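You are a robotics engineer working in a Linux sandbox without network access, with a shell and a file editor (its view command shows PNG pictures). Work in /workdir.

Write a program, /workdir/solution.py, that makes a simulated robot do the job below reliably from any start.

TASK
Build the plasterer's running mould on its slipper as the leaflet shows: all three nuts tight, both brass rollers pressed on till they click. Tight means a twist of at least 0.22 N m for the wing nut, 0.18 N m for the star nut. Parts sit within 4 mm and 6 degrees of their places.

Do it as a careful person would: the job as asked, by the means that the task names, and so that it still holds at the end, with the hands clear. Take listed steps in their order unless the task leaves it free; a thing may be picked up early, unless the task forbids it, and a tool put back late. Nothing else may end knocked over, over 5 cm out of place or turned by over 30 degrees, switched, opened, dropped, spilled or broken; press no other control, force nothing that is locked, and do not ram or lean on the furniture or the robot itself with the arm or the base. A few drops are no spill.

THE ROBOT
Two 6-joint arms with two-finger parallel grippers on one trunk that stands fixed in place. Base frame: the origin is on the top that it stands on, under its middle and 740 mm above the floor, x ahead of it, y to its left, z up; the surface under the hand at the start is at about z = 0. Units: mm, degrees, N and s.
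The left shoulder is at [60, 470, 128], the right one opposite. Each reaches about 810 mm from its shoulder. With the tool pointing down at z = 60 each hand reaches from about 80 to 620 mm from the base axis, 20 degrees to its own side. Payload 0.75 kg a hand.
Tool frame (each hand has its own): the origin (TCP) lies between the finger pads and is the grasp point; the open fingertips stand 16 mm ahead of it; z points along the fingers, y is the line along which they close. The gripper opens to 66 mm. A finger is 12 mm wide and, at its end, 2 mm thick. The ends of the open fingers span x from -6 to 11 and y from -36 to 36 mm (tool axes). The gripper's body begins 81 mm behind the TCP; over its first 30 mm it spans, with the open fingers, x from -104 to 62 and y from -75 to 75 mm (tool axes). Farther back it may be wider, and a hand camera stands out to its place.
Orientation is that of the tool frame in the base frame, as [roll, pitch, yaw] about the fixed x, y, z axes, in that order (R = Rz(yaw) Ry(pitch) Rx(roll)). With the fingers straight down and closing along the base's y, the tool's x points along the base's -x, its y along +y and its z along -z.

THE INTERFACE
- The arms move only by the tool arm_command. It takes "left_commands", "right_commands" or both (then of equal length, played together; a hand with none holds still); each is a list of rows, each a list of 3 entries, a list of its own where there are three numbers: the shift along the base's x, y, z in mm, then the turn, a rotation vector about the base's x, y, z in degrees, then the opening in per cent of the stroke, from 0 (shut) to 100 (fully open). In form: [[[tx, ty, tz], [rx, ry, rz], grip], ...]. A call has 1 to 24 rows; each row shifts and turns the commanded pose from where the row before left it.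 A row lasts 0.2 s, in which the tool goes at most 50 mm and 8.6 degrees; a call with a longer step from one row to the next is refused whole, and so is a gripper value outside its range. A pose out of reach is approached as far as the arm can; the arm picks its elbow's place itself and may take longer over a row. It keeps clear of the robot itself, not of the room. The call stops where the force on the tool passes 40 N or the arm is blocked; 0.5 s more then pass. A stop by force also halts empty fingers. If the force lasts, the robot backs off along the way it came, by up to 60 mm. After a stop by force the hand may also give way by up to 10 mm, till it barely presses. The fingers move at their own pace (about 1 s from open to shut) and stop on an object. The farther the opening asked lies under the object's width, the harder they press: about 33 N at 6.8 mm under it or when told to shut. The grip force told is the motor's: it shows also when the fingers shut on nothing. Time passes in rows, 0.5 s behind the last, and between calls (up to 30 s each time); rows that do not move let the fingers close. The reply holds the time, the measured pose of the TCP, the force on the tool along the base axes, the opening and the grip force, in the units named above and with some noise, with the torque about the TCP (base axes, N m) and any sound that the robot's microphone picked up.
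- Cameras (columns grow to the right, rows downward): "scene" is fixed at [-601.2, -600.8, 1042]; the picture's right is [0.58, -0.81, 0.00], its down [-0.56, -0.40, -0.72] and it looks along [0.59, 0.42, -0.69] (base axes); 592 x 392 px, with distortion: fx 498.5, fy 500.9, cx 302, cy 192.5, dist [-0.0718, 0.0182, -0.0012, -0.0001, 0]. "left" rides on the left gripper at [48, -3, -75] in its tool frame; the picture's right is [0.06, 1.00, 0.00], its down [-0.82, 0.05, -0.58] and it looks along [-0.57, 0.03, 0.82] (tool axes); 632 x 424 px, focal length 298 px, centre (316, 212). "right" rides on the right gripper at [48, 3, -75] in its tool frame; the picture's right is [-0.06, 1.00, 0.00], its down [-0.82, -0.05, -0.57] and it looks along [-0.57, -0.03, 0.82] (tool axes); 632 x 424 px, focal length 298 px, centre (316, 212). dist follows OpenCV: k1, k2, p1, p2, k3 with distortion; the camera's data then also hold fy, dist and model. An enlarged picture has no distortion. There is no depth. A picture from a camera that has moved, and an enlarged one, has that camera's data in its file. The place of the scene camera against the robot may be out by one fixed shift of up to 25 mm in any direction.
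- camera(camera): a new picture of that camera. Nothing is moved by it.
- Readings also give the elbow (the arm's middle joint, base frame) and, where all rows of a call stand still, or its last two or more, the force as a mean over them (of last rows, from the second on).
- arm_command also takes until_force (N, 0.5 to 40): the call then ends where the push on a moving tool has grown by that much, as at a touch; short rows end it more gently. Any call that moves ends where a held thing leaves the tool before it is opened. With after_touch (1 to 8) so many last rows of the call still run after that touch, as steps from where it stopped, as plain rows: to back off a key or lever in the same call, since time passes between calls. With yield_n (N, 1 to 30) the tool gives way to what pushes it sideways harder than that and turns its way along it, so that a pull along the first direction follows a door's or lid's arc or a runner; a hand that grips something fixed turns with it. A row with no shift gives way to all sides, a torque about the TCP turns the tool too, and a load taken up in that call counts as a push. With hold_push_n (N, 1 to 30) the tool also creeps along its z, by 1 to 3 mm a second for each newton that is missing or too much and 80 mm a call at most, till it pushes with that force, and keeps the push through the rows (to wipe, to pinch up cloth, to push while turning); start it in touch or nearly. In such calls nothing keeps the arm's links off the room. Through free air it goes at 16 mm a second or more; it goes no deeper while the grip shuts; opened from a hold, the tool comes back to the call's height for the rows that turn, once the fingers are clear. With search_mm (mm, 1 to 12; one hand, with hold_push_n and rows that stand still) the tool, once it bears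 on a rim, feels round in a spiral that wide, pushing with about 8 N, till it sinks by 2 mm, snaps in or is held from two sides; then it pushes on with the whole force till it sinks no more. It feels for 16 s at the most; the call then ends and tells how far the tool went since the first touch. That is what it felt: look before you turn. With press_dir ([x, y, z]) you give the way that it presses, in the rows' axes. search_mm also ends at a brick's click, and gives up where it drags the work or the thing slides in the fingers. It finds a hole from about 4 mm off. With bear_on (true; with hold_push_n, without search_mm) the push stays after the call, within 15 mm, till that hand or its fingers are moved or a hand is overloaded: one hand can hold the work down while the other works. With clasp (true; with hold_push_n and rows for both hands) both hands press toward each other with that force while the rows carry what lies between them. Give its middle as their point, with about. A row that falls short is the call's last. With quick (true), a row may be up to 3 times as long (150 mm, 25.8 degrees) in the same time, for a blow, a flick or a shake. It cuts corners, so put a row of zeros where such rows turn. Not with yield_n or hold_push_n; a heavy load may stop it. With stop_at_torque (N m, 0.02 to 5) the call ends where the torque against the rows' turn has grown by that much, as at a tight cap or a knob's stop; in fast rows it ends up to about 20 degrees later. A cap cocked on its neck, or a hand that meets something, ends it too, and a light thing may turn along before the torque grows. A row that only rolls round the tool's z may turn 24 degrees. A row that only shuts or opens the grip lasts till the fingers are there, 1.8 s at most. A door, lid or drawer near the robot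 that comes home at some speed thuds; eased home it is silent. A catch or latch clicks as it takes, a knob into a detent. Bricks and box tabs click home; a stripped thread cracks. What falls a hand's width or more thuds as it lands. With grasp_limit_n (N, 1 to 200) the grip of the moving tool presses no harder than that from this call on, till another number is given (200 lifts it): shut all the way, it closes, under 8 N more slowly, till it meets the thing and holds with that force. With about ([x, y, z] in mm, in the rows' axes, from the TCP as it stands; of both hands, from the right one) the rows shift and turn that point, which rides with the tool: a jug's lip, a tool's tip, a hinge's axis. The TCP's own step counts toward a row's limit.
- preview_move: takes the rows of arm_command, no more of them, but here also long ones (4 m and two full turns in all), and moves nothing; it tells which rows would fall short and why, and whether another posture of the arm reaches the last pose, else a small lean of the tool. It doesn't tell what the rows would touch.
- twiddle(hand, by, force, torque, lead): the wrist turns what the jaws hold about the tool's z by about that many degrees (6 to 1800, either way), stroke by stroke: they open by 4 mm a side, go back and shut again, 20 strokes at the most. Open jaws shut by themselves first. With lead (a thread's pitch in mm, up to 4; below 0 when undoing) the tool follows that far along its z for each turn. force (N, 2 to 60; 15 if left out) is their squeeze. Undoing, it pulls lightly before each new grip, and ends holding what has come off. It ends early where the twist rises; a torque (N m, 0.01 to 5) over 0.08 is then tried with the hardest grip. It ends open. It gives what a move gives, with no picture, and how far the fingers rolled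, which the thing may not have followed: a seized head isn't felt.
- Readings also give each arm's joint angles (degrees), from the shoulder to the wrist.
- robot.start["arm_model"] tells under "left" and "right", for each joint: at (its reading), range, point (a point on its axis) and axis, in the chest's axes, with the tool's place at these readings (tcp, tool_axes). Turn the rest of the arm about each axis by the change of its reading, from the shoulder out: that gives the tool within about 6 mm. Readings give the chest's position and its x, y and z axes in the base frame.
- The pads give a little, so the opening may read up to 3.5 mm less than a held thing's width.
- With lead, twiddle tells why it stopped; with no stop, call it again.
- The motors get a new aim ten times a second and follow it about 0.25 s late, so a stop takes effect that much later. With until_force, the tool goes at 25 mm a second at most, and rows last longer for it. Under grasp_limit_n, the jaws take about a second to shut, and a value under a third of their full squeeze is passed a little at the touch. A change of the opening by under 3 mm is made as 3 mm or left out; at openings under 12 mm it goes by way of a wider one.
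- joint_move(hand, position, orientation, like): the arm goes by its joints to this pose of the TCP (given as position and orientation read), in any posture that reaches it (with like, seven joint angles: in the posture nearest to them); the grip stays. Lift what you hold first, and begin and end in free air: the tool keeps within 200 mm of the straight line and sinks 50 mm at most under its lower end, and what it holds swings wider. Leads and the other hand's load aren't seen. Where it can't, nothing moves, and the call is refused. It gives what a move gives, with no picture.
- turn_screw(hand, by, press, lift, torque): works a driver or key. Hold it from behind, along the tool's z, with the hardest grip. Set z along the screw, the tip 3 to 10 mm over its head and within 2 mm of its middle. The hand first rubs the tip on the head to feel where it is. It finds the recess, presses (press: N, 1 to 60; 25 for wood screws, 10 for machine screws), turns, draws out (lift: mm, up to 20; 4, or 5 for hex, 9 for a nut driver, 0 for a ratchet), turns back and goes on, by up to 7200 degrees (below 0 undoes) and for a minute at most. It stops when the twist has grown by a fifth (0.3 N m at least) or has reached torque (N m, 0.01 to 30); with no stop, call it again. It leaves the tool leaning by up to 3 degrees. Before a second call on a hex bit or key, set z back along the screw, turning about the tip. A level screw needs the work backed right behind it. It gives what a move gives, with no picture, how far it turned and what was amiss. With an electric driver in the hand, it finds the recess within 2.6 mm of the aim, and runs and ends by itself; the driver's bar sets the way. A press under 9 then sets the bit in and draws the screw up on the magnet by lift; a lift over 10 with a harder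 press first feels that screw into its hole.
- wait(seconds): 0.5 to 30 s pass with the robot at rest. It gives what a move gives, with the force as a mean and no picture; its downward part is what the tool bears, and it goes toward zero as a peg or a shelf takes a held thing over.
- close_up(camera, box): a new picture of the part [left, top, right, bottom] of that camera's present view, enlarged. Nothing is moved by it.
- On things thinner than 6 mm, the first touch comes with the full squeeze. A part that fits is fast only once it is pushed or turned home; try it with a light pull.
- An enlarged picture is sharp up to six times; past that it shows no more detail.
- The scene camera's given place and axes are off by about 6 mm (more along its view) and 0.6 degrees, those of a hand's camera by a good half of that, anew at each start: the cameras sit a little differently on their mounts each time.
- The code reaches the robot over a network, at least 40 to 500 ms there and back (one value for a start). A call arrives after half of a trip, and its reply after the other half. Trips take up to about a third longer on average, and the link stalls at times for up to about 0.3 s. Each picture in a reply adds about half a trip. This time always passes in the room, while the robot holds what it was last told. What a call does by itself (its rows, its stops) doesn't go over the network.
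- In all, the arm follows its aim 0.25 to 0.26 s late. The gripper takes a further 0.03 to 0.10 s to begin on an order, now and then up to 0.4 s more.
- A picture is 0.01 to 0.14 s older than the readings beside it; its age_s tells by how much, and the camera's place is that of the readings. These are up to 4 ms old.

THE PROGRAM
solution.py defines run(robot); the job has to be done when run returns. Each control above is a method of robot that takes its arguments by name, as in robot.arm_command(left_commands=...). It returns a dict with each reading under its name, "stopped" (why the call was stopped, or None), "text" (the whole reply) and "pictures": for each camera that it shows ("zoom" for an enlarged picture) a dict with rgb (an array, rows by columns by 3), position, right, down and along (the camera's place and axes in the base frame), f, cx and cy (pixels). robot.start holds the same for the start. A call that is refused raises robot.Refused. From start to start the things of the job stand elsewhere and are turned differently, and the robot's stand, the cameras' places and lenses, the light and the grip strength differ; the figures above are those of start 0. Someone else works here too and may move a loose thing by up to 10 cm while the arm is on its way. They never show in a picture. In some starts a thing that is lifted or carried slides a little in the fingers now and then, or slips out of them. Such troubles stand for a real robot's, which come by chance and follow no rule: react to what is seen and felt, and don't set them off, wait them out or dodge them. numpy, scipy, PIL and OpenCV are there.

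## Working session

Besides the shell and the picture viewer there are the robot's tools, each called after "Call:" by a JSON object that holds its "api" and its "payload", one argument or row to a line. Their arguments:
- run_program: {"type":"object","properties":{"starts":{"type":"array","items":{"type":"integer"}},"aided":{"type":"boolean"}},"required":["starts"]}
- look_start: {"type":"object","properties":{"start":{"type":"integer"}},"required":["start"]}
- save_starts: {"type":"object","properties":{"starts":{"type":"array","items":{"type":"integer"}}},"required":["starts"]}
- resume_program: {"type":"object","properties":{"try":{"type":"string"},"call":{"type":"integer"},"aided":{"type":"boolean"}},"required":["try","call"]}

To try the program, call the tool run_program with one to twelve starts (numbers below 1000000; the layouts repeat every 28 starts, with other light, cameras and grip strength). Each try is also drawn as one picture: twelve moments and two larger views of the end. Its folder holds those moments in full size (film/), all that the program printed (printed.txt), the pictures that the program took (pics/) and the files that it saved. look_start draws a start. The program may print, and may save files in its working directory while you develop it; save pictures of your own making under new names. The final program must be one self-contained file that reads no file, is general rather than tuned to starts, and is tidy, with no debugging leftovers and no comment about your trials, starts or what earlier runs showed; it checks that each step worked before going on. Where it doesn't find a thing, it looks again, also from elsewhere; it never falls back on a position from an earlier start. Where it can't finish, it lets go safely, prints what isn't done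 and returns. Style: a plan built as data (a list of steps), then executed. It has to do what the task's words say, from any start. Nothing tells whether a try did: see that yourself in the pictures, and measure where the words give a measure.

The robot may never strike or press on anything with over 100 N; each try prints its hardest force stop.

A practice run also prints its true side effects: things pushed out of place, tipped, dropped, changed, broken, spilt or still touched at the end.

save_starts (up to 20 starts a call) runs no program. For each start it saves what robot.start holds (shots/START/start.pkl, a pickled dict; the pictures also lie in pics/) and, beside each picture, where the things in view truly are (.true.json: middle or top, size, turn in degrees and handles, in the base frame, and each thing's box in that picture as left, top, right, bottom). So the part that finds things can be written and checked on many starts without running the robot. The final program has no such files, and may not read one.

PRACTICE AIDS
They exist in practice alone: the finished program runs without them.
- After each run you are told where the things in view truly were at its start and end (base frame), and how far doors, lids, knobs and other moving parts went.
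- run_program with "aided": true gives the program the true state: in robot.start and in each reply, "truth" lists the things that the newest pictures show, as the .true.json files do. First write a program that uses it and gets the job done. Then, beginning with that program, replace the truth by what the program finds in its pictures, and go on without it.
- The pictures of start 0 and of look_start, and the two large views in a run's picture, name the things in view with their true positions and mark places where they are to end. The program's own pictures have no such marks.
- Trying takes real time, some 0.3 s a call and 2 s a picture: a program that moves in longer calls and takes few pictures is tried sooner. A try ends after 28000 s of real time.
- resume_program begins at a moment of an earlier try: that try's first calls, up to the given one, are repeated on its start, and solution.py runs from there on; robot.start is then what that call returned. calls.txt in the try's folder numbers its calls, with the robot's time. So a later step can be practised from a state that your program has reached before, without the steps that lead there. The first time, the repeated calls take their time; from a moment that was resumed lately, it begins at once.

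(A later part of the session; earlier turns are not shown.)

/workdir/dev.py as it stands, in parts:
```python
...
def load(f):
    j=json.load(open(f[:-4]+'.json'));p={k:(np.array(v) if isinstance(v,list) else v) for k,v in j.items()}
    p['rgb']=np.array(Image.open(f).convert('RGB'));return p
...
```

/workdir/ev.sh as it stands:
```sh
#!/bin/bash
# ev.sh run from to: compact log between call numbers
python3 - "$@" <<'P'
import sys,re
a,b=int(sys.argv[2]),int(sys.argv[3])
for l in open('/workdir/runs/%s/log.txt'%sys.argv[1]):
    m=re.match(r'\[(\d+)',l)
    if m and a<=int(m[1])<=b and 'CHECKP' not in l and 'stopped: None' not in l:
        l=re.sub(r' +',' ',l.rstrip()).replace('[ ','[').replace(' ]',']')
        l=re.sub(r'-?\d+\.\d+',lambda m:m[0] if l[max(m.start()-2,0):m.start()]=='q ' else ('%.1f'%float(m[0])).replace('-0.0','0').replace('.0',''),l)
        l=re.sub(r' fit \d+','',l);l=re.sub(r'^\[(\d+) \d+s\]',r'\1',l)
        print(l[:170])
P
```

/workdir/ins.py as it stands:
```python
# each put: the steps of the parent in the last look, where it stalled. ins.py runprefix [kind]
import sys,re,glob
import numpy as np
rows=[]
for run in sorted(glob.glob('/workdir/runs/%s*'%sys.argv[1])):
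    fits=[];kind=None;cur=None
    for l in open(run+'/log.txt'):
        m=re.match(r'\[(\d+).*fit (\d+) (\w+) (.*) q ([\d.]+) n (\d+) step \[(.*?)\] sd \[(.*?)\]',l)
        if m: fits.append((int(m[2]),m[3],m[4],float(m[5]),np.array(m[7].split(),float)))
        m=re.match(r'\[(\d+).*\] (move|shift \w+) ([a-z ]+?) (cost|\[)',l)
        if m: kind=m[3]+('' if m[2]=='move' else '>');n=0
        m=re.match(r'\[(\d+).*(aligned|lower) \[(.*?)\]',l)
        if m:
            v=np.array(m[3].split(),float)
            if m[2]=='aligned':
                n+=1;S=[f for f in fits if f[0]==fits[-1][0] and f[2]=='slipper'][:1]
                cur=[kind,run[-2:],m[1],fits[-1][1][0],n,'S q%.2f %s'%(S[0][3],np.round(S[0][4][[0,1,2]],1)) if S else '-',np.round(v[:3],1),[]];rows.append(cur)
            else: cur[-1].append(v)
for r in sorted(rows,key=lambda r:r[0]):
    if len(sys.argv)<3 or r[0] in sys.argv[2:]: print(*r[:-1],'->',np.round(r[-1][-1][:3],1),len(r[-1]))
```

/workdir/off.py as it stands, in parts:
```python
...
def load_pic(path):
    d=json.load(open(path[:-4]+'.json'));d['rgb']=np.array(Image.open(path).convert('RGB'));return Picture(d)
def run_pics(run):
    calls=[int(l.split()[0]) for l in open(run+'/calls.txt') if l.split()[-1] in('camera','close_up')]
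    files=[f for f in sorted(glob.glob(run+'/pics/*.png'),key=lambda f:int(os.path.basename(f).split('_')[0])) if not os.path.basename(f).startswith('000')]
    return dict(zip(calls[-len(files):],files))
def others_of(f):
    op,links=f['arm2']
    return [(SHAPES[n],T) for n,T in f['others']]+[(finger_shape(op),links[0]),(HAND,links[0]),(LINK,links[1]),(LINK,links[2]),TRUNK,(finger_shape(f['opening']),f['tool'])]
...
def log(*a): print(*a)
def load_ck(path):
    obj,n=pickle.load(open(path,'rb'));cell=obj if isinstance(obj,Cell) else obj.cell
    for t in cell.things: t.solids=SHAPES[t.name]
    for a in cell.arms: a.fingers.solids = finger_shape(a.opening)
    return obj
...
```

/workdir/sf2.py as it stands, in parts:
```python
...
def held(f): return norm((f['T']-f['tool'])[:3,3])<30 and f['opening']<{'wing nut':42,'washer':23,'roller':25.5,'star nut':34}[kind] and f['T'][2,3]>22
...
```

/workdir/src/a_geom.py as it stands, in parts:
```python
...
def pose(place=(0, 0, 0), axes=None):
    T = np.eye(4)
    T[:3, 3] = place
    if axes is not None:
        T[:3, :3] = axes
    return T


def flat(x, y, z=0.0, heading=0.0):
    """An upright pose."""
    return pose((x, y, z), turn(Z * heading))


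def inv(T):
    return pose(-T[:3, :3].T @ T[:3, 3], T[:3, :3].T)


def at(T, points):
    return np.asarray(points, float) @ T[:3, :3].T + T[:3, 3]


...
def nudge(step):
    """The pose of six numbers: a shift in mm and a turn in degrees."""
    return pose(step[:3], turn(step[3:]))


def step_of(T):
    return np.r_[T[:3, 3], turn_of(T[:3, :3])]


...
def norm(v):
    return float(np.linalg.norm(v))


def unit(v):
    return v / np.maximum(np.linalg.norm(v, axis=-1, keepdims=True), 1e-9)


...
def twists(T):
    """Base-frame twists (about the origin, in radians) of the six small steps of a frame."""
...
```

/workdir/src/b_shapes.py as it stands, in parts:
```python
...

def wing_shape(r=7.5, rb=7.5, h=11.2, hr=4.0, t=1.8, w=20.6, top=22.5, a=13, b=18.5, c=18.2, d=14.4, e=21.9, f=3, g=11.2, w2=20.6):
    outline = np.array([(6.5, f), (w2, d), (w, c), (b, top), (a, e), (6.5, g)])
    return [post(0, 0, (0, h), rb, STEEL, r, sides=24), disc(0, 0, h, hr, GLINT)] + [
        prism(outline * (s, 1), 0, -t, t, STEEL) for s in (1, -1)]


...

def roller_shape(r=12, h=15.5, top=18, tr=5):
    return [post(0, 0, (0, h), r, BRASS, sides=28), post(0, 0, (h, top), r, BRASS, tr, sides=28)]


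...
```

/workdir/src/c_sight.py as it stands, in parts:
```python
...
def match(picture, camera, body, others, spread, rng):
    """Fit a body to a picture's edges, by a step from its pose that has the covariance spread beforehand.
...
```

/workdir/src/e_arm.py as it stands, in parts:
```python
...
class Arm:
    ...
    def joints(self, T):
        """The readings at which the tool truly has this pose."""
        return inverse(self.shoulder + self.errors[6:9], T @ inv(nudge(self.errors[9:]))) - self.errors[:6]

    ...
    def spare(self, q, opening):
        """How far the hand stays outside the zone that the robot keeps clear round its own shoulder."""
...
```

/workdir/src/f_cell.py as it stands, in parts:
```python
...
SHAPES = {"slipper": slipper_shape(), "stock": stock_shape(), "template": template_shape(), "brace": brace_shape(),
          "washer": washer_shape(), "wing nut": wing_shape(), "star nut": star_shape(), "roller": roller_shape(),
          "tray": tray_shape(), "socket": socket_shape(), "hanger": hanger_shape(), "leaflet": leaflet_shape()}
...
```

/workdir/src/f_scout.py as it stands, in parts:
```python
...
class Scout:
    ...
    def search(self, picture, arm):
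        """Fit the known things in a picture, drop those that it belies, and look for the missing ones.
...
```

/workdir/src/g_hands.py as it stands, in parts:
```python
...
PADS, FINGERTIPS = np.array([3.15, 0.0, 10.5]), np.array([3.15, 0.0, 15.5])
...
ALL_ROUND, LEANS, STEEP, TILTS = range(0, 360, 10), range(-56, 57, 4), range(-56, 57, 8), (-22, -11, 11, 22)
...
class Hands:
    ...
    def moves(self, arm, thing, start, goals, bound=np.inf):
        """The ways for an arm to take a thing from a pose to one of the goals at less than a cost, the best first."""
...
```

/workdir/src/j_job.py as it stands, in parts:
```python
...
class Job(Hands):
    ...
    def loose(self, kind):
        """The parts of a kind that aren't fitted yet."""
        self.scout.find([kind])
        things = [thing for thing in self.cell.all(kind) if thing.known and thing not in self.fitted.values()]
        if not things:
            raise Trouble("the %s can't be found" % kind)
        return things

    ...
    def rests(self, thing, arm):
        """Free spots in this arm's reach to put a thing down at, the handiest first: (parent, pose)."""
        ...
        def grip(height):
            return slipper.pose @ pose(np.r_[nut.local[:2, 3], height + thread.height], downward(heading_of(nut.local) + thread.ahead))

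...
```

View /workdir/m3.png

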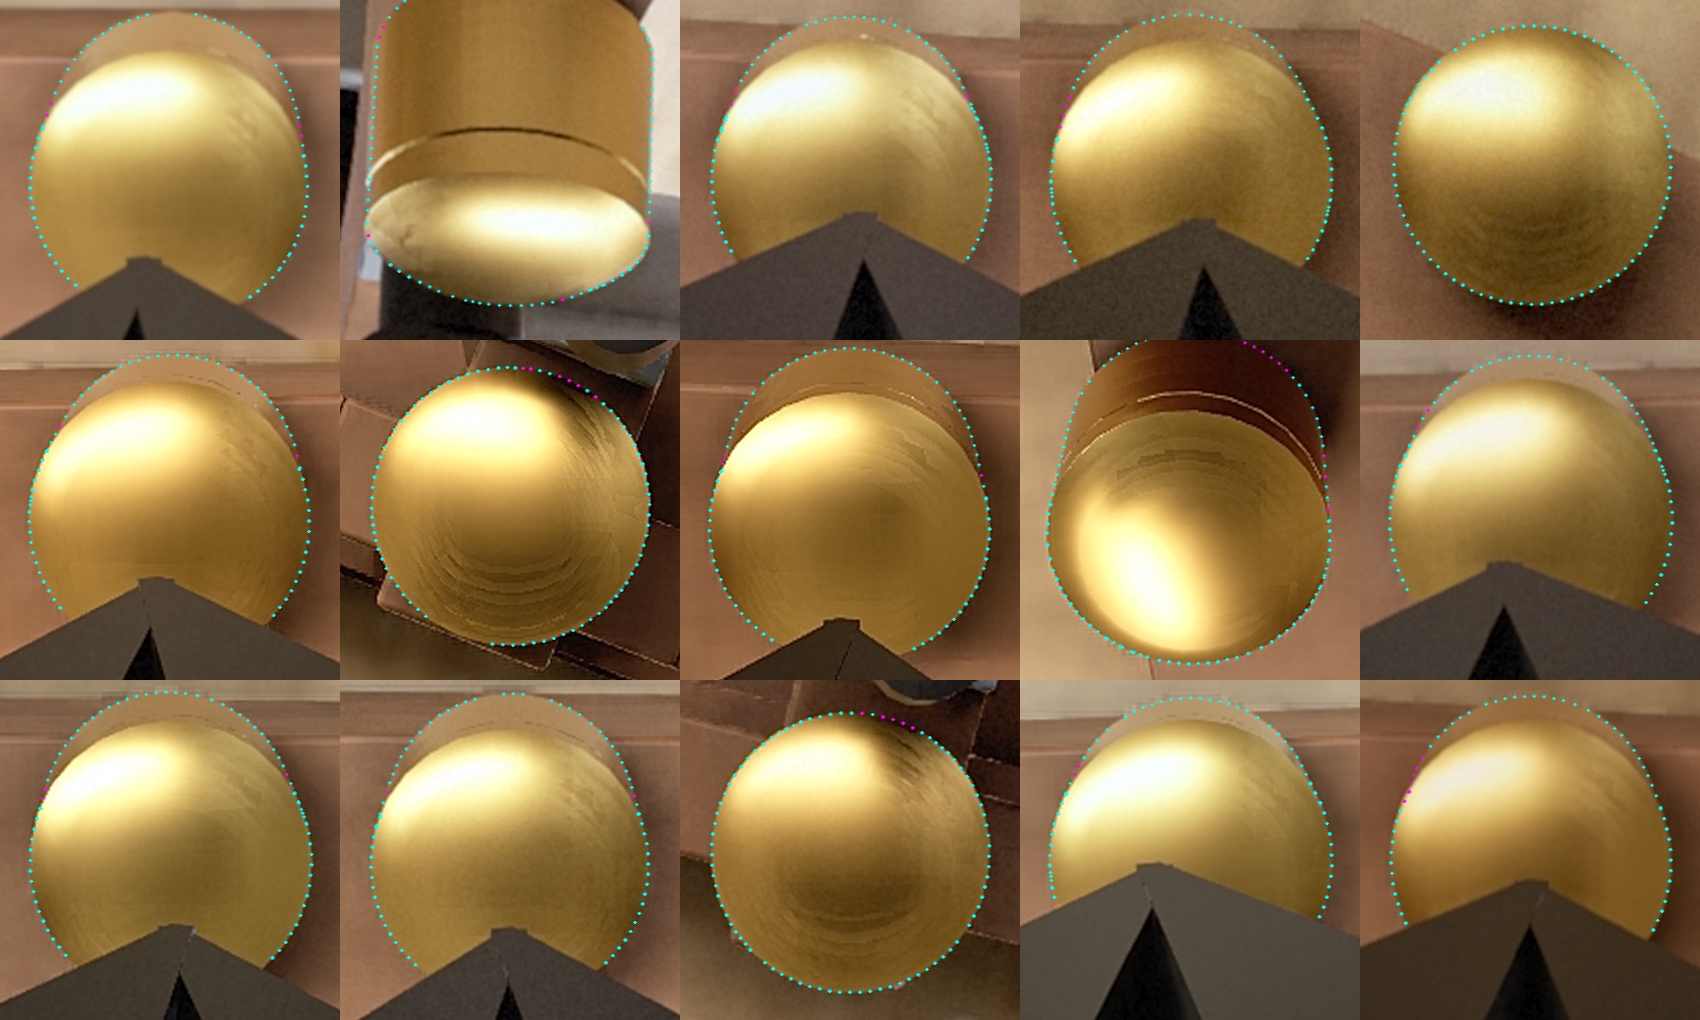

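```bash
cd /workdir && python3 - <<'E'
s=open('src/b_shapes.py').read()
s=s.replace("def wing_shape(r=7.5, rb=7.5, h=11.2, hr=4.0, t=1.8, w=20.6, top=22.5, a=13, b=18.5, c=18.2, d=14.4, e=21.9, f=3, g=11.2, w2=20.6):","def wing_shape(r=7.8, rb=7.6, h=10.9, hr=4.2, t=1.85, w=20.7, top=22.4, a=12.4, b=18.9, c=18.3, d=13.5, e=21.4, f=0.8, g=11.3, w2=20.5):")
s=s.replace("def roller_shape(r=12, h=15.5, top=18, tr=5):","def roller_shape(r=12, h=15.8, top=17.8, tr=8):")
open('src/b_shapes.py','w').write(s)
E
cat > held.py <<'E'
# held.py PREFIX kind: each held episode, fitted afresh from the grip's prior
exec(open('off.py').read())
import re
kind=sys.argv[2]
for run in sorted(glob.glob('runs/%s*'%sys.argv[1])):
    F=pickle.load(open(run+'/fits.pkl','rb'));P=run_pics(run);L=open(run+'/log.txt').read().split('\n');ep=None;eps=[]
    for l in L:
        if '   off ' in l: ep=dict(fits=[],lower=[]);eps.append(ep)
        m=re.match(r'\[(\d+).*fit (\d+) (\w+) (.*) q ([\d.]+) n (\d+) step \[(.*?)\] sd \[(.*?)\]',l)
        if m and ep is not None and m[4]==kind: ep['fits'].append((int(m[2]),np.array(m[7].split(),float)))
        if ep is not None and 'in hand' in l: ep['kind']=l.split('in hand ')[1]
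        if ep is not None and 'aligned' in l: ep['lower'].append(1)
        if ep is not None and ('seated' in l or 'STEP' in l): ep=None
    for ep in eps:
        if not ep.get('kind','').startswith(kind) or not ep['fits']: continue
        fs=[[f for f in F if f['pic']==n and f['kind']==kind][0] for n,_ in ep['fits']]
        ref=inv(fs[0]['tool'])@fs[0]['T']@inv(nudge(ep['fits'][0][1]))
        fs=[f for f in fs if abs(f['opening']-fs[0]['opening'])<2 and norm((inv(f['tool'])@f['T']-ref)[:3,3])<15]
        zs=[f for f in fs if 'zoom' in P[f['pic']]] or fs
        e=at(inv(fs[0]['T']),fs[0]['cam'][:3,3])
        print(run[-2:],fs[0]['pic'],fs[0]['side'][0],'open %.1f'%fs[0]['opening'],'view %.0f'%np.degrees(np.arccos(unit(e)[2])),'tries',len(ep['lower']))
        def show(f,U):
            T=f['tool']@ref;frame=f['tool']@pose(PADS);d=step_of(inv(frame)@U@inv(T)@frame)
            ray=unit(f['cam'][:3,3]-T[:3,3]);return 'sight %5.1f '%((U-T)[:3,3]@ray)+str(np.round(d,1))
        print('    old last  ',show(zs[-1],zs[-1]['T']))
        for f in (zs[0],zs[-1]):
            pic=load_pic(P[f['pic']]);T=f['tool']@ref;frame=f['tool']@pose(PADS)
            root=np.linalg.solve(twists(T),twists(frame)@np.diag((3,1,3,2,4,3)))
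            m=match(pic,f['cam'],(SHAPES[kind],T),others_of(f),root@root.T+np.eye(6)*.04,rng)
            if m: print('    q %.2f n %3d'%(m.quality,m.count),show(f,T@nudge(m.step)))
E
python3 held.py 031 "wing nut"
```

```text
56 316 r open 14.8 view 43 tries 1
    old last   sight   1.6 [ 0.2 -0.  -1.6 -0.6  0.8 -2. ]
    q 0.91 n 141 sight   0.1 [-0.8 -0.1 -0.4  0.1  1.  -1.5]
    q 0.83 n 132 sight   0.7 [-0.5 -0.2 -0.9  0.2  1.6 -2.4]
56 483 r open 14.3 view 7 tries 1
    old last   sight   0.6 [-0.2  0.  -0.9 -0.2 -1.9 -0.4]
    q 0.74 n 163 sight  -0.0 [-0.6  0.  -0.3 -0.6 -1.7 -0.1]
    q 0.74 n 172 sight   2.5 [ 0.8  0.2 -2.4 -0.1  1.9  0.6]
56 511 l open 14.8 view 20 tries 1
    old last   sight   0.5 [ 0.2  0.2 -0.6 -1.7 -1.5 -0.2]
    q 0.87 n 162 sight   2.1 [ 1.1  0.1 -1.7 -1.1  0.4  0.2]
    q 0.74 n 146 sight   2.0 [ 1.2 -0.1 -1.5 -0.1  2.2  0.6]
57 308 r open 14.9 view 4 tries 2
    old last   sight   2.5 [ 1.4  0.2 -2.1 -2.9 -1.5  7.2]
    q 0.88 n 188 sight   1.1 [ 0.2  0.  -1.1 -1.5 -0.3  5.4]
    q 0.89 n 177 sight   2.2 [ 1.3  0.  -1.8 -0.6 -1.1  8.3]
57 479 r open 14.9 view 5 tries 1
    old last   sight   2.1 [ 1.8  0.1 -1.5  4.5  0.3 -8.3]
    q 0.93 n 242 sight   1.9 [ 1.7  0.1 -1.2  3.   1.7 -8.7]
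    q 0.93 n 235 sight   2.4 [ 2.1  0.2 -1.7  2.8  2.6 -8.9]
57 507 l open 14.9 view 20 tries 1
    old last   sight   1.9 [ 0.4  0.1 -2.   0.6 -1.7  0.2]
    q 0.90 n 160 sight   3.3 [ 1.1 -0.  -3.1  0.3  0.8 -0.1]
    q 0.73 n 149 sight   3.1 [ 1.  -0.  -2.9  0.4  1.1 -0.3]
58 307 r open 14.8 view 17 tries 1
    old last   sight   3.0 [ 1.1  0.  -2.8  0.7  2.  -3.3]
    q 0.92 n 167 sight   2.7 [ 1.   0.  -2.5  1.   1.9 -3. ]
    q 0.86 n 138 sight   2.7 [ 1.  -0.  -2.4  1.1  2.  -3.1]
58 472 r open 14.8 view 3 tries 1
    old last   sight   1.8 [ 0.5 -0.  -1.7 -1.3 -0.2  6.7]
    q 0.81 n 177 sight   0.6 [ 0.  -0.3 -0.7 -0.8  0.2  7.4]
    q 0.87 n 185 sight   1.5 [ 0.6 -0.3 -1.4 -0.3  2.5  8.7]
58 503 l open 14.8 view 26 tries 1
    old last   sight   3.4 [ 0.8 -0.  -3.3 -0.1  1.4  0.2]
    q 0.86 n 163 sight   3.3 [ 0.8  0.1 -3.3 -0.7  0.   0.2]
    q 0.81 n 146 sight   3.5 [ 1.   0.  -3.4 -0.2 -0.2  0.3]
59 385 r open 14.7 view 44 tries 1
    old last   sight   2.1 [-0.2 -0.1 -2.2 -0.8  0.9 -3.6]
    q 0.81 n 139 sight   1.0 [-0.9 -0.1 -1.3  0.2  1.2 -2.8]
    q 0.87 n 127 sight   0.9 [-0.9 -0.2 -1.2  0.2  1.5 -3.5]
59 551 r open 14.3 view 2 tries 1
    old last   sight   3.6 [ 0.4  0.1 -3.7  0.   0.  -1.8]
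    q 0.89 n 171 sight   3.6 [ 0.5  0.  -3.7  0.3  3.2 -1.5]
    q 0.89 n 184 sight   3.8 [ 0.6  0.  -3.9  1.1  3.7 -0.9]
59 579 l open 14.7 view 24 tries 1
    old last   sight   0.2 [ 0.8  0.1  0.1 -0.8 -1.2  0.1]
    q 0.84 n 163 sight   1.9 [ 1.7 -0.  -1.3 -0.3  0.5  0.3]
    q 0.71 n 141 sight   1.8 [ 1.5 -0.  -1.   0.9  3.9  0.6]
60 523 r open 14.8 view 47 tries 7
    old last   sight   3.8 [ 0.9  0.  -3.6 -0.9  1.  -2.6]
    q 0.86 n 146 sight   1.8 [-0.3  0.  -2.1 -0.1  0.9 -1.7]
    q 0.84 n 143 sight   2.1 [-0.2 -0.1 -2.2 -0.3  1.3 -2. ]
60 614 r open 14.8 view 29 tries 1
    old last   sight   2.0 [ 0.8  0.1 -1.7 -0.5  1.7 -0.5]
    q 0.87 n 155 sight   0.9 [ 0.3  0.  -0.8  0.4  0.  -0.3]
    q 0.89 n 130 sight   0.6 [ 0.1 -0.1 -0.6  0.5  0.9 -0.5]
60 777 r open 14.8 view 6 tries 1
    old last   sight   1.4 [ 1.   0.3 -1.  -3.  -0.3  6.4]
    q 0.76 n 171 sight  -1.3 [-0.5 -0.   1.2 -1.5 -3.5  5.8]
    q 0.84 n 180 sight   0.7 [ 0.6  0.3 -0.5 -3.3 -2.   6. ]
60 806 l open 15.1 view 23 tries 5
    old last   sight   0.8 [ 1.  -0.2  1.   1.4 19.4 10.2]
    q 0.92 n 202 sight   1.2 [ 1.3 -0.2 -0.7  0.   1.2  2.1]
    q 0.61 n 138 sight  -6.1 [-2.3 -0.8  6.1 -3.3  6.3  4.5]
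61 320 r open 15.0 view 11 tries 1
    old last   sight   3.1 [ 0.3 -0.  -3.2  1.2  1.7 -7.4]
    q 0.86 n 187 sight  -0.4 [-1.5 -0.1 -0.3  2.9 -3.  -6.2]
    q 0.82 n 159 sight   1.7 [-0.3 -0.1 -1.9  1.5  1.9 -7.3]
61 494 r open 14.0 view 6 tries 1
    old last   sight   4.7 [ 1.8  0.2 -4.4  3.  -1.1 -8.5]
    q 0.89 n 215 sight   3.5 [ 1.3  0.2 -3.3  2.2 -1.4 -8.9]
    q 0.92 n 183 sight   4.9 [ 1.9  0.2 -4.5  3.3  1.7 -8.4]
61 521 l open 15.0 view 20 tries 1
    old last   sight   0.2 [-0.3  0.2 -0.4 -0.9 -1.4 -0.2]
    q 0.91 n 161 sight   1.8 [ 0.6  0.1 -1.6 -0.4  0.6  0.1]
    q 0.68 n 144 sight   2.4 [ 0.9  0.  -2.2  0.3  0.6  0.5]
63 391 r open 14.8 view 10 tries 1
    old last   sight   4.0 [ 1.7  0.1 -3.5  0.5  2.4 -5.8]
    q 0.87 n 246 sight   1.6 [ 0.4  0.  -1.6  1.9 -0.8 -5.1]
    q 0.88 n 173 sight   2.6 [ 1.   0.1 -2.4  1.5  2.2 -5.9]
63 565 r open 14.8 view 2 tries 1
    old last   sight   1.4 [ 0.7  0.  -1.2  0.6  0.6 -0.3]
    q 0.89 n 175 sight   0.4 [ 0.1  0.1 -0.4 -0.1 -0.3 -0.7]
    q 0.95 n 202 sight   0.4 [ 0.1 -0.  -0.4  1.   1.1  0.5]
63 597 l open 14.8 view 23 tries 3
    old last   sight   3.4 [ 0.5 -0.  -2.4  0.5 11.9  4.5]
    q 0.91 n 160 sight   1.8 [ 0.6  0.1 -1.7 -0.8  0.4 -0.2]
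    q 0.29 n 138 sight  -0.7 [-1.3 -0.   0.3  1.4  1.5  2.5]
```

```bash
cd /workdir && python3 ins.py 031 "wing nut" "wing nut>" | cut -c1-150
```

```text
wing nut 56 329 r 1 S q0.30 [-0.   0.3  0. ] [-0.4  0.   8.9] -> [-0.6 -0.1  0.9] 3
wing nut 56 520 l 1 S q1.00 [-0.  0.  0.] [0.2 0.1 9.3] -> [0.2 0.1 0.3] 2
wing nut 57 317 r 1 S q0.84 [0.2 0.2 0. ] [-0.4 -0.3  9.4] -> [-1.  -0.4  7.4] 2
wing nut 57 323 r 2 S q0.87 [ 0.2  0.  -0. ] [ 0.3 -0.2  9.5] -> [0.4 0.8 1.7] 4
wing nut 57 522 l 1 S q1.00 [-0.1 -0.1 -0.1] [-0.  -0.2 10.2] -> [ 0.2  0.5 -0.2] 2
wing nut 58 318 r 1 S q1.00 [-0.   0.1 -0.1] [0.4 0.1 9.2] -> [ 0.3 -0.7  1.5] 2
wing nut 58 512 l 1 S q1.00 [-0.1 -0.1 -0.1] [-0.1  0.5  9.4] -> [-0.1  0.5  1.2] 3
wing nut 59 395 r 1 - [ 0.3 -0.1 10.1] -> [0.1 0.3 1. ] 3
wing nut 59 591 l 1 S q1.00 [-0.1  0.   0. ] [-0.3  0.4  9.5] -> [0.6 0.1 0.3] 2
wing nut 60 532 r 1 S q0.84 [-0.   0.   0.2] [ 0.6 -0.   9.2] -> [ 0.4 -2.1  7.6] 2
wing nut 60 540 r 2 S q0.91 [-0.   0.7 -0.1] [-0.   0.2  9.4] -> [ 0.5 -1.8  7.1] 2
wing nut 60 550 r 3 S q1.00 [-0.3  0.   0.1] [-0.4  0.2  9.1] -> [0.1 0.2 6.2] 2
wing nut 60 562 r 4 S q0.97 [-0.   0.  -0.1] [0.2 0.1 9.7] -> [-0.2 -0.6  6.5] 2
wing nut 60 572 r 5 S q0.95 [-0.3 -0.   0.2] [-0.2  0.1  9.4] -> [-0.6 -0.3  6.2] 2
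wing nut 60 584 r 6 S q0.95 [ 0.1  0.  -0.1] [-0.9 -0.1  9.7] -> [-0.2 -0.2  6.6] 2
wing nut 60 596 r 7 - [0.4 0.8 2.6] -> [ 1.4 -2.4  1.2] 2
wing nut 60 622 r 1 - [0.2 0.3 9.8] -> [-0.2  0.9  1.5] 3
wing nut 60 821 l 1 S q0.94 [0.2 0.2 0.2] [-0.6  0.3 10.8] -> [-1.3 -2.1  7.4] 2
wing nut 60 829 l 2 S q0.96 [ 0.4 -0.2  0.1] [-0.6  0.1  9.3] -> [-1.5 -0.3  6.3] 2
wing nut 60 835 l 3 S q0.99 [-0.1  0.4  0.2] [-0.2 -0.4  9. ] -> [-0.3 -1.1  5.5] 2
wing nut 60 850 l 4 S q0.76 [-0.3 -0.  -0.2] [-0.3 -0.4  9.9] -> [ 0.3 -0.8  6.2] 2
wing nut 60 856 l 5 S q0.64 [-0.3  0.1 -0.1] [ 0.2 -0.2  9.8] -> [0.  1.  0.4] 2
wing nut 61 329 r 1 S q1.00 [ 0.1 -0.2  0.1] [ 0.1 -0.   8.9] -> [-0.1 -0.2  2.8] 2
wing nut 61 532 l 1 S q0.99 [-0.   0.1  0.1] [0.3 0.1 8.8] -> [-0.2  0.1 -0.7] 2
wing nut 63 401 r 1 S q1.00 [ 0.   0.2 -0.2] [0.2 0.1 9.8] -> [0.4 0.2 1.7] 2
wing nut 63 607 l 1 S q1.00 [ 0.  -0.   0.1] [ 0.3 -0.2  9.5] -> [-2.3 -1.3  7. ] 2
wing nut 63 615 l 2 S q1.00 [-0.1  0.2  0.1] [-0.3 -0.2  9.9] -> [-0.7  0.3  6.2] 2
wing nut 63 621 l 3 S q0.94 [ 0.5 -0.4 -0.1] [-0.1  0.4  9.8] -> [0.4 0.8 1.4] 4
wing nut> 56 491 r 1 S q0.82 [-0.6 -0.3 -0.2] [-0.2 -0.5  3. ] -> [ 0.3 -0.8  1.2] 2
wing nut> 57 488 r 1 S q0.65 [ 0.8  0.1 -0. ] [-0.5 -0.1  2.8] -> [0.4 0.  2.6] 1
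wing nut> 58 483 r 1 S q0.81 [ 0.9 -0.2 -0.3] [-0.  -0.3  3.2] -> [ 1.3 -0.3  2.6] 1
wing nut> 59 559 r 1 S q0.92 [-0.4  0.2 -0.2] [ 0.2 -0.2  2.3] -> [-0.2  0.3  0.9] 2
wing nut> 60 786 r 1 S q0.88 [ 0.  -0.3  0.1] [ 0.2 -0.8  2.2] -> [ 0.2 -0.6  2.1] 1
wing nut> 61 502 r 1 S q0.85 [-0.4 -0.4 -0.3] [-0.4 -0.8  4. ] -> [ 0.1 -0.6  1.3] 2
wing nut> 63 574 r 1 S q0.90 [ 0.1 -0.2 -0. ] [ 0.2 -0.2  3.2] -> [ 0.3 -0.2  1.8] 2
```

```bash
cd /workdir && (python3 held.py 031 washer > o1.txt & (python3 held.py 031 roller;  python3 held.py 031 "star nut") > o2.txt; wait); python3 - <<'E'
import re,numpy as np
for f in ('o1.txt','o2.txt'):
    L=open('/workdir/'+f).read().split('\n')
    for k,l in enumerate(L):
        if 'open' in l:
            s=[re.search(r'sight +(\S+) \[(.*)\]',x) for x in L[k+1:k+4]]
            print(l,'|',' | '.join('%s %s'%(m[1],' '.join(m[2].split())) for m in s[1:2] if m),'| last',s[2] and s[2][1])
E
python3 ins.py 031 "washer>" "roller>" "star nut>" "brace>" | cut -c1-150
```

```text
56 219 r open 20.3 view 4 tries 1 | 1.4 1.7 0. -0.6 1.1 2. 0.9 | last 3.2
56 254 r open 20.3 view 13 tries 1 | 0.9 0.5 -0. -0.7 0. -1.7 0.2 | last 3.9
56 283 l open 21.6 view 21 tries 1 | 0.9 0.7 0.2 -0.6 0.8 -0.8 0.3 | last 1.4
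57 215 r open 21.7 view 49 tries 1 | -0.3 0.3 0. 0.5 0.1 0.2 -0. | last -0.3
57 246 r open 20.5 view 8 tries 1 | -0.2 0.1 -0. 0.4 0.1 -3.2 0.2 | last 0.4
57 274 l open 20.5 view 21 tries 1 | -0.1 0.8 0.1 0.5 -0.1 1.3 -0.5 | last 0.8
58 188 r open 20.2 view 12 tries 1 | 0.1 0.4 0. 0.1 0.2 -2.7 0.6 | last -0.1
58 246 r open 20.2 view 42 tries 1 | -0.8 0.4 0.3 0.8 1. -2.5 -0.6 | last 1.5
58 275 l open 20.4 view 29 tries 1 | 1.2 -0.4 0.1 -1.6 -0.6 -0.6 0.4 | last 0.8
59 267 r open 20.3 view 51 tries 1 | -0.4 -0.8 0.1 0.2 -0.2 0.6 0.4 | last 1.9
59 318 r open 20.3 view 47 tries 1 | -0.3 -0.5 0. 0.2 -0.1 0.5 0.3 | last -0.4
59 347 l open 21.0 view 27 tries 1 | -1.3 -0.7 0.1 1.1 0. 0.8 -0.5 | last -0.6
60 383 r open 20.3 view 1 tries 1 | -1.5 -0.3 -0. 1.6 -0. -4.1 -0.2 | last 2.4
60 460 r open 21.1 view 4 tries 1 | -1.3 -0.1 -0.2 1.4 -1.1 -8.2 -1.3 | last 2.5
60 491 l open 20.3 view 25 tries 1 | -0.0 0.4 0. 0.4 0.6 1.6 -0.3 | last -0.2
61 193 r open 21.6 view 3 tries 3 | 0.7 0.3 -0. -0.6 0.3 -5.6 -0.3 | last -8.5
61 252 r open 21.8 view 47 tries 1 | 0.0 0.4 0.5 0.1 1.2 -0.3 -2. | last -0.2
61 283 l open 20.4 view 26 tries 1 | -1.1 -0.1 0.2 1.1 0.8 0.2 -0.4 | last 0.2
62 196 r open 21.8 view 4 tries 1 | 0.2 0.2 -0.1 0.2 -0.1 -6.8 0.5 | last 1.2
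63 262 r open 20.4 view 17 tries 2 | 0.2 0.7 0.1 0.3 0.1 -2.7 0.3 | last 0.1
63 324 r open 21.6 view 3 tries 1 | -0.5 0.3 -0.2 0.8 -0.9 -9.8 -0.5 | last 2.8
63 353 l open 20.4 view 19 tries 1 | 2.4 0.4 0.2 -2.4 -0.1 0.1 -0.5 | last 3.2
56 854 l open 22.9 view 6 tries 1 | 0.7 -0.1 0. -0.9 -0. -0.8 1.3 | last 1.0
56 1033 l open 22.9 view 71 tries 1 | -1.0 0.3 0.1 1.3 -0.6 0.5 -0.6 | last 0.6
56 1062 r open 22.9 view 20 tries 1 | 0.2 -0. -0.2 -0.2 -1. 0. -1.5 | last 0.2
57 860 l open 23.2 view 5 tries 1 | -0.3 -0.3 0.1 0.1 0.2 0.2 -0. | last 0.1
58 849 l open 22.4 view 36 tries 1 | 1.1 -0.2 0.1 -1.2 -0.1 0.8 0.2 | last 1.0
58 892 l open 23.0 view 4 tries 1 | 0.6 -0.4 0.1 -0.9 0.7 0.6 -1.7 | last 0.8
58 920 r open 21.6 view 16 tries 1 | 2.0 -0.1 0.1 -2.2 -0.1 1.7 0.8 | last 2.1
59 945 l open 22.4 view 15 tries 1 | 0.1 -0.1 -0. -0.1 0.3 0.5 0.3 | last 0.1
59 999 l open 22.4 view 22 tries 1 | -0.2 1. -0.1 0.7 -0.1 0.1 0.5 | last -0.1
59 1029 r open 22.4 view 13 tries 1 | -0.0 -1.2 0. -0.5 -0.2 -0.4 -1.3 | last 0.3
60 1202 l open 22.7 view 16 tries 1 | 0.7 -0.2 -0.1 -0.9 0.1 0.2 -0.6 | last 0.5
60 1247 l open 22.7 view 5 tries 1 | -0.0 -0.2 -0.1 -0.1 -0.1 -0.2 0.7 | last 0.4
60 1274 r open 22.3 view 17 tries 1 | 0.4 -0. 0.1 -0.4 -0.8 0.5 1.8 | last 0.7
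61 862 l open 22.6 view 34 tries 1 | -0.6 -0.1 0.1 0.7 -0.1 0.3 -0.3 | last -0.6
61 903 l open 22.6 view 10 tries 1 | 0.5 0.1 0.1 -0.5 -0.4 0.4 1.3 | last 1.1
61 931 r open 22.6 view 12 tries 1 | 1.0 0.3 0.1 -0.9 0.2 -0.2 -0. | last 1.1
63 973 l open 22.9 view 15 tries 1 | 0.2 -0.1 0.1 -0.2 0.2 0.9 -0.2 | last 1.0
63 1020 l open 22.9 view 74 tries 1 | 0.3 -0.2 0.1 -0.1 0.4 1.3 0.4 | last 1.4
63 1050 r open 22.6 view 19 tries 1 | 0.6 0.1 -0. -0.5 -0.6 0.3 0. | last 0.7
56 721 l open 32.0 view 9 tries 1 | -0.5 -0.8 0.3 -0.2 8.8 3.8 -17. | last -0.5
57 727 l open 32.5 view 7 tries 1 | -0.3 -0.3 0.1 0. 0.3 -2. 0.1 | last 0.2
58 714 l open 28.4 view 7 tries 1 | -0.5 -0.7 0. 0.1 -0.1 0.6 0. | last -0.4
59 786 l open 28.3 view 42 tries 2 | 0.4 0.8 -0.1 -0.3 0.4 -0.4 0.3 | last 0.4
60 1070 l open 33.3 view 22 tries 1 | -1.3 0.2 0.6 0.6 -5.6 -7.6 6.6 | last -0.7
61 727 l open 32.0 view 6 tries 1 | -0.7 -0.2 0.2 0.7 6.8 2. -18.2 | last -0.4
63 837 l open 28.3 view 1 tries 1 | -0.3 -0. 0.1 0.4 -0. 0.3 -0. | last -0.2
brace> 56 92 r 1 S q1.00 [-0.1  0.3  0.1] [-0.6 -0.2  3.2] -> [-0.3 -1.2  1.2] 2
brace> 57 85 r 1 S q0.98 [ 0.1 -0.2  0.1] [ 2.4 -1.8  3.7] -> [ 2.4 -2.   3.5] 1
brace> 57 91 r 2 S q1.00 [ 0.  -0.3  0.1] [-0.2  0.1  4. ] -> [ 0.7 -0.2  0.4] 1
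brace> 58 72 r 1 S q1.00 [0.1 0.  0.5] [0.1 0.  2.2] -> [-0.7 -0.3  0.6] 1
brace> 59 76 r 1 S q0.99 [-0.  -0.3 -0.5] [-0.4 -1.5  5.8] -> [-0.5 -2.   5.8] 1
brace> 59 87 r 2 S q0.98 [-0.  -0.2 -0.2] [-0.1 -2.2  6.7] -> [-0.2 -2.4  6.6] 1
brace> 59 98 r 3 S q0.98 [ 0.  -0.2 -0.1] [ 0.2 -1.8  6.7] -> [ 0.2 -2.   6.6] 1
brace> 59 117 r 4 - [-4.4 -2.2  2.6] -> [-4.3 -3.5 -2.7] 1
brace> 59 141 r 1 S q1.00 [ 0.2 -0.  -0.2] [-0.6  0.1  3.3] -> [-0.7 -0.8 -0.1] 1
brace> 60 164 r 1 S q0.99 [-0.5 -0.1 -0.4] [-0.5  0.7  3.6] -> [ 0.5 -0.4  0.3] 1
brace> 61 75 r 1 S q1.00 [-0.1  0.1 -0.2] [ 0.3 -0.4  2.2] -> [-0.9 -0.2  0.3] 1
brace> 62 73 r 1 S q0.98 [ 0.4 -0.4 -0.3] [ 0.3 -0.5  2.8] -> [ 0.  -1.   0.1] 1
brace> 63 99 r 1 S q0.99 [0.3 0.1 0.2] [-0.2  0.2  4.4] -> [ 0.3 -0.1  0.2] 1
brace> 63 208 r 1 S q0.95 [-0.1  0.3  0.2] [-0.5  0.1  2.4] -> [-0.7 -0.5  0.1] 1
roller> 56 1042 l 1 - [0.3 0.7 3. ] -> [ 0.1 -0.2  0.8] 2
roller> 58 900 l 1 S q0.92 [ 0.   0.4 -0.8] [0.2 0.4 1.8] -> [0.1 0.3 0.4] 1
roller> 59 1007 l 1 S q0.87 [ 0.1  0.2 -0.1] [-0.4 -0.1  2.4] -> [-0.5 -0.   1. ] 2
roller> 60 1255 l 1 S q0.78 [ 0.7 -0.   0. ] [-0.5  0.8  2.6] -> [-0.   0.4  0.4] 1
roller> 61 912 l 1 S q0.75 [1.1 0.1 0. ] [ 0.5 -0.7  2.6] -> [ 0.5 -0.3 -0.1] 1
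roller> 63 1031 l 1 S q1.00 [ 0.2 -0.2  0. ] [ 0.3 -0.   2.1] -> [ 0.6 -0.7  1.4] 1
washer> 56 262 r 1 S q0.97 [-1.1  0.7 -1.1] [-0.4 -0.8  3.2] -> [-1.2 -0.3  3.2] 1
washer> 57 255 r 1 S q0.99 [ 0.2 -0.2  0.5] [-0.4 -0.3  2.1] -> [-0.5  0.   1.8] 1
washer> 58 255 r 1 S q0.98 [-0.1 -0.1 -0.2] [0.1 0.6 3.9] -> [-0.2  0.9 -1.1] 1
washer> 59 328 r 1 S q0.97 [-0.1  0.   0. ] [0.2 0.6 3.4] -> [-0.4  1.   1.1] 2
washer> 60 470 r 1 S q0.96 [-0.5 -0.2 -0.1] [-0.8  0.3  3.7] -> [-1.   0.   0.2] 1
washer> 61 261 r 1 S q0.98 [ 0.1  0.1 -0.1] [-0.6  0.3  3.2] -> [-0.5  0.5  0.8] 2
washer> 63 332 r 1 S q0.84 [-0.2  0.2 -0.2] [ 0.5 -0.3  3. ] -> [-0.2  0.9  0.1] 1
```

```bash
cd /workdir && ./ev.sh 031_start62 222 420 | grep -v -E "^[0-9]+ (left|right) " | head -70; ls runs/031_start62/*.pkl
```

```text
222 preview right hand would fall short: row 4 (row 4: the arm would mee
223 preview right hand would fall short: row 4 (row 4: the arm would mee
224 preview right hand would fall short: row 4 (row 4: the arm would mee
225 preview right hand would fall short: row 4 (row 4: the arm would mee
226 preview right hand would fall short: row 4 (row 4: the arm would mee
227 preview right hand would fall short: row 4 (row 4: the arm would mee
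229 preview right hand would fall short: row 4 (row 4: the arm would mee
231 preview right hand would fall short: row 4 (row 4: the arm would mee
233 preview right hand would fall short: row 4 (row 4: the arm would mee
235 preview right hand would fall short: row 4 (row 4: the arm would mee
236 preview right hand would fall short: row 4 (row 4: the arm would mee
237 preview right hand would fall short: row 4 (row 4: the arm would mee
238 preview right hand would fall short: row 4 (row 4: the arm would mee
239 preview right hand would fall short: row 4 (row 4: the arm would mee
241 preview right hand would fall short: row 4 (row 4: the arm would mee
243 preview right hand would fall short: row 4 (row 4: the arm would mee
244 preview right hand would fall short: row 4 (row 4: the arm would mee
246 preview right hand would fall short: row 4 (row 4: the arm would mee
248 preview right hand would fall short: row 4 (row 4: the arm would mee
249 preview right hand would fall short: row 4 (row 4: the arm would mee
250 preview right hand would fall short: row 4 (row 4: the arm would mee
251 preview right hand would fall short: row 4 (row 4: the arm would mee
253 preview right hand would fall short: row 4 (row 4: the arm would mee
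255 preview right hand would fall short: row 4 (row 4: the arm would mee
256 preview right hand would fall short: row 4 (row 4: the arm would mee
257 preview right hand would fall short: row 4 (row 4: the arm would mee
259 preview right hand would fall short: row 4 (row 4: the arm would mee
261 preview right hand would fall short: row 4 (row 4: the arm would mee
261 TROUBLE the left hand can't get at the washer
264 preview right hand would fall short: row 4 (row 4: the arm would mee
265 preview right hand would fall short: row 4 (row 4: the arm would mee
266 preview right hand would fall short: row 4 (row 4: the arm would mee
267 preview right hand would fall short: row 4 (row 4: the arm would mee
268 preview right hand would fall short: row 4 (row 4: the arm would mee
269 preview right hand would fall short: row 4 (row 4: the arm would mee
270 preview right hand would fall short: row 4 (row 4: the arm would mee
272 preview right hand would fall short: row 4 (row 4: the arm would mee
274 preview right hand would fall short: row 4 (row 4: the arm would mee
276 preview right hand would fall short: row 4 (row 4: the arm would mee
278 preview right hand would fall short: row 4 (row 4: the arm would mee
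279 preview right hand would fall short: row 4 (row 4: the arm would mee
280 preview right hand would fall short: row 4 (row 4: the arm would mee
281 preview right hand would fall short: row 4 (row 4: the arm would mee
282 preview right hand would fall short: row 4 (row 4: the arm would mee
283 preview right hand would fall short: row 4 (row 4: the arm would mee
285 preview right hand would fall short: row 4 (row 4: the arm would mee
287 preview right hand would fall short: row 4 (row 4: the arm would mee
289 preview right hand would fall short: row 4 (row 4: the arm would mee
291 preview right hand would fall short: row 4 (row 4: the arm would mee
292 preview right hand would fall short: row 4 (row 4: the arm would mee
293 preview right hand would fall short: row 4 (row 4: the arm would mee
294 preview right hand would fall short: row 4 (row 4: the arm would mee
295 preview right hand would fall short: row 4 (row 4: the arm would mee
297 preview right hand would fall short: row 4 (row 4: the arm would mee
299 preview right hand would fall short: row 4 (row 4: the arm would mee
300 preview right hand would fall short: row 4 (row 4: the arm would mee
302 preview right hand would fall short: row 4 (row 4: the arm would mee
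304 preview right hand would fall short: row 4 (row 4: the arm would mee
304 TROUBLE the left hand can't get at the washer
307 preview right hand would fall short: row 4 (row 4: the arm would mee
308 preview right hand would fall short: row 4 (row 4: the arm would mee
309 preview right hand would fall short: row 4 (row 4: the arm would mee
310 preview right hand would fall short: row 4 (row 4: the arm would mee
311 preview right hand would fall short: row 4 (row 4: the arm would mee
312 preview right hand would fall short: row 4 (row 4: the arm would mee
313 preview right hand would fall short: row 4 (row 4: the arm would mee
315 preview right hand would fall short: row 4 (row 4: the arm would mee
317 preview right hand would fall short: row 4 (row 4: the arm would mee
319 preview right hand would fall short: row 4 (row 4: the arm would mee
321 preview right hand would fall short: row 4 (row 4: the arm would mee
runs/031_start62/ck_0031.pkl
runs/031_start62/ck_0051.pkl
runs/031_start62/ck_0078.pkl
runs/031_start62/ck_0107.pkl
runs/031_start62/ck_0136.pkl
runs/031_start62/ck_0180.pkl
runs/031_start62/ck_0218.pkl
runs/031_start62/fits.pkl
runs/031_start62/moves.pkl
```

```bash
cd /workdir && ./ev.sh 031_start57 888 1100 | grep -v -E "^[0-9]+ (left|right) " | head -40
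```

```text
890 pressed [-50.1 115.2 23.3 -0.1 0 139.9]
890 STEP 17 fit roller right real 2769
890 TROUBLE the right hand can't get at the roller
892 TROUBLE the right hand can't get at the roller
894 TROUBLE the right hand can't get at the roller
896 TROUBLE the right hand can't get at the roller
898 TROUBLE the right hand can't get at the roller
898 TROUBLE the right hand can't get at the roller
899 {'in_arm_command': 2284, 'in_camera': 109, 'in_close_up': 169, 'in_preview_move': 2} cpu 342
```

```bash
cd /workdir && cat > t27.py <<'E'
exec(open('off.py').read())
J=load_ck('runs/031_start62/ck_0218.pkl');c=J.cell;J.memo={}
for t in c.things: print(t.name,t.known,step_of(t.pose))
arm=c.right;w=J.loose('washer')[0]
for parent,spot in J.rests(w,c.left)[:1]+J.rests(w,c.right)[-2:]:
    poses=[spot@flat(0,0,0,a) for a in ALL_ROUND]
    ms=J.moves(arm,w,w.pose,poses)
    print(spot[:3,3],len(ms))
    for m in ms[:12]:
        T=w.pose@m.grip.pose;q=arm.joints(T);print('  %.1f'%m.cost,'open %.0f'%m.opening,'spare %.1f'%arm.spare(q,m.opening),q,T[:3,2],T[:3,0])
E
python3 t27.py; grep -m3 "preview right" runs/031_start62/log.txt
```

```text
slipper True [206.43  -3.29  -0.02  -0.01  -0.03   0.19]
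stock True [206.2   -2.93  22.51  -0.03  -0.06   0.18]
template True [172.23 315.79  13.9    0.22  -0.25   0.25]
brace True [248.78 -69.3   22.1    0.13  -0.04   0.79]
brace True [ 248.19   62.65   21.99    0.05   -0.01 -179.81]
washer True [  13.04 -341.86   18.01   -0.      0.     -3.61]
washer True [ 248.76 -110.14   34.02   -0.     -0.03  -29.81]
wing nut True [  58.83 -326.2     8.      0.     -0.    -27.85]
wing nut True [  83.14 -248.82    8.     -0.      0.   -156.02]
star nut True [ 65.04 345.23  -0.    -0.    -0.   -18.04]
roller True [  73.88  143.04    0.03    0.01    0.   -158.78]
roller True [ 19.77 155.72  -0.    -0.     0.    47.93]
tray True [  41.14 -301.79   -0.04   -0.02   -0.04    0.34]
socket True [213.28 195.31  22.01   0.    -0.     0.41]
hanger True [172.23 315.79  14.     0.    -0.     0.25]
leaflet True [468.43 -24.69   0.02   0.     0.    -4.97]
[248.34  -3.13 146.5 ] 9
  10.0 open 27 spare 1.7 [ 72.99  -1.74 147.05  23.17  71.39  18.13] [-0.52 -0.38 -0.77] [-0.62 -0.45  0.64]
  10.2 open 27 spare 2.6 [ 71.39   1.74 145.76  23.87  73.52  15.85] [-0.56 -0.41 -0.72] [-0.58 -0.43  0.69]
  10.6 open 27 spare 0.8 [ 74.84  -5.19 148.33  22.32  69.26  20.7 ] [-0.47 -0.35 -0.81] [-0.65 -0.48  0.59]
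  11.0 open 27 spare 1.4 [  70.3     3.58  145.2    24.75   76.47 -165.67] [-0.6  -0.44 -0.67] [ 0.54  0.4  -0.74]
  11.1 open 27 spare 0.5 [  71.77    0.08  146.5    24.21   74.34 -163.6 ] [-0.56 -0.41 -0.72] [ 0.58  0.43 -0.69]
  11.1 open 29 spare 3.4 [ 75.12   0.86 145.43  21.61  72.19  27.52] [-0.49 -0.44 -0.75] [-0.69 -0.34  0.64]
  11.9 open 27 spare -0.5 [  73.47   -3.41  147.79   23.54   72.19 -161.26] [-0.52 -0.38 -0.77] [ 0.62  0.45 -0.64]
  12.2 open 28 spare 2.9 [  72.84    4.    144.51   23.47   75.87 -156.54] [-0.56 -0.47 -0.68] [ 0.62  0.31 -0.72]
  14.6 open 27 spare -3.5 [ 70.2   -7.64 151.12  25.46  67.6   23.72] [-0.53 -0.26 -0.81] [-0.72 -0.36  0.59]
[ 290. -260.    0.] 9
  10.0 open 27 spare 1.7 [ 72.99  -1.74 147.05  23.17  71.39  18.13] [-0.52 -0.38 -0.77] [-0.62 -0.45  0.64]
  10.2 open 27 spare 2.6 [ 71.39   1.74 145.76  23.87  73.52  15.85] [-0.56 -0.41 -0.72] [-0.58 -0.43  0.69]
  10.6 open 27 spare 0.8 [ 74.84  -5.19 148.33  22.32  69.26  20.7 ] [-0.47 -0.35 -0.81] [-0.65 -0.48  0.59]
  11.0 open 27 spare 1.4 [  70.3     3.58  145.2    24.75   76.47 -165.67] [-0.6  -0.44 -0.67] [ 0.54  0.4  -0.74]
  11.1 open 29 spare 3.4 [ 75.12   0.86 145.43  21.61  72.19  27.52] [-0.49 -0.44 -0.75] [-0.69 -0.34  0.64]
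  11.1 open 27 spare 0.5 [  71.77    0.08  146.5    24.21   74.34 -163.6 ] [-0.56 -0.41 -0.72] [ 0.58  0.43 -0.69]
  11.9 open 27 spare -0.5 [  73.47   -3.41  147.79   23.54   72.19 -161.26] [-0.52 -0.38 -0.77] [ 0.62  0.45 -0.64]
  12.3 open 28 spare 2.9 [  72.84    4.    144.51   23.47   75.87 -156.54] [-0.56 -0.47 -0.68] [ 0.62  0.31 -0.72]
  14.6 open 27 spare -3.5 [ 70.2   -7.64 151.12  25.46  67.6   23.72] [-0.53 -0.26 -0.81] [-0.72 -0.36  0.59]
[ 260. -260.    0.] 9
  9.9 open 27 spare 1.7 [ 72.99  -1.74 147.05  23.17  71.39  18.13] [-0.52 -0.38 -0.77] [-0.62 -0.45  0.64]
  10.0 open 27 spare 2.6 [ 71.39   1.74 145.76  23.87  73.52  15.85] [-0.56 -0.41 -0.72] [-0.58 -0.43  0.69]
  10.5 open 27 spare 0.8 [ 74.84  -5.19 148.33  22.32  69.26  20.7 ] [-0.47 -0.35 -0.81] [-0.65 -0.48  0.59]
  11.0 open 27 spare 1.4 [  70.3     3.58  145.2    24.75   76.47 -165.67] [-0.6  -0.44 -0.67] [ 0.54  0.4  -0.74]
  11.0 open 29 spare 3.4 [ 75.12   0.86 145.43  21.61  72.19  27.52] [-0.49 -0.44 -0.75] [-0.69 -0.34  0.64]
  11.2 open 27 spare 0.5 [  71.77    0.08  146.5    24.21   74.34 -163.6 ] [-0.56 -0.41 -0.72] [ 0.58  0.43 -0.69]
  11.9 open 27 spare -0.5 [  73.47   -3.41  147.79   23.54   72.19 -161.26] [-0.52 -0.38 -0.77] [ 0.62  0.45 -0.64]
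  12.2 open 28 spare 2.9 [  72.84    4.    144.51   23.47   75.87 -156.54] [-0.56 -0.47 -0.68] [ 0.62  0.31 -0.72]
  14.5 open 27 spare -3.5 [ 70.2   -7.64 151.12  25.46  67.6   23.72] [-0.53 -0.26 -0.81] [-0.72 -0.36  0.59]
[220 409s] preview right hand would fall short: row 4 (row 4: the arm would mee
[221 409s] preview right hand would fall short: row 4 (row 4: the arm would mee
[222 409s] preview right hand would fall short: row 4 (row 4: the arm would mee
```

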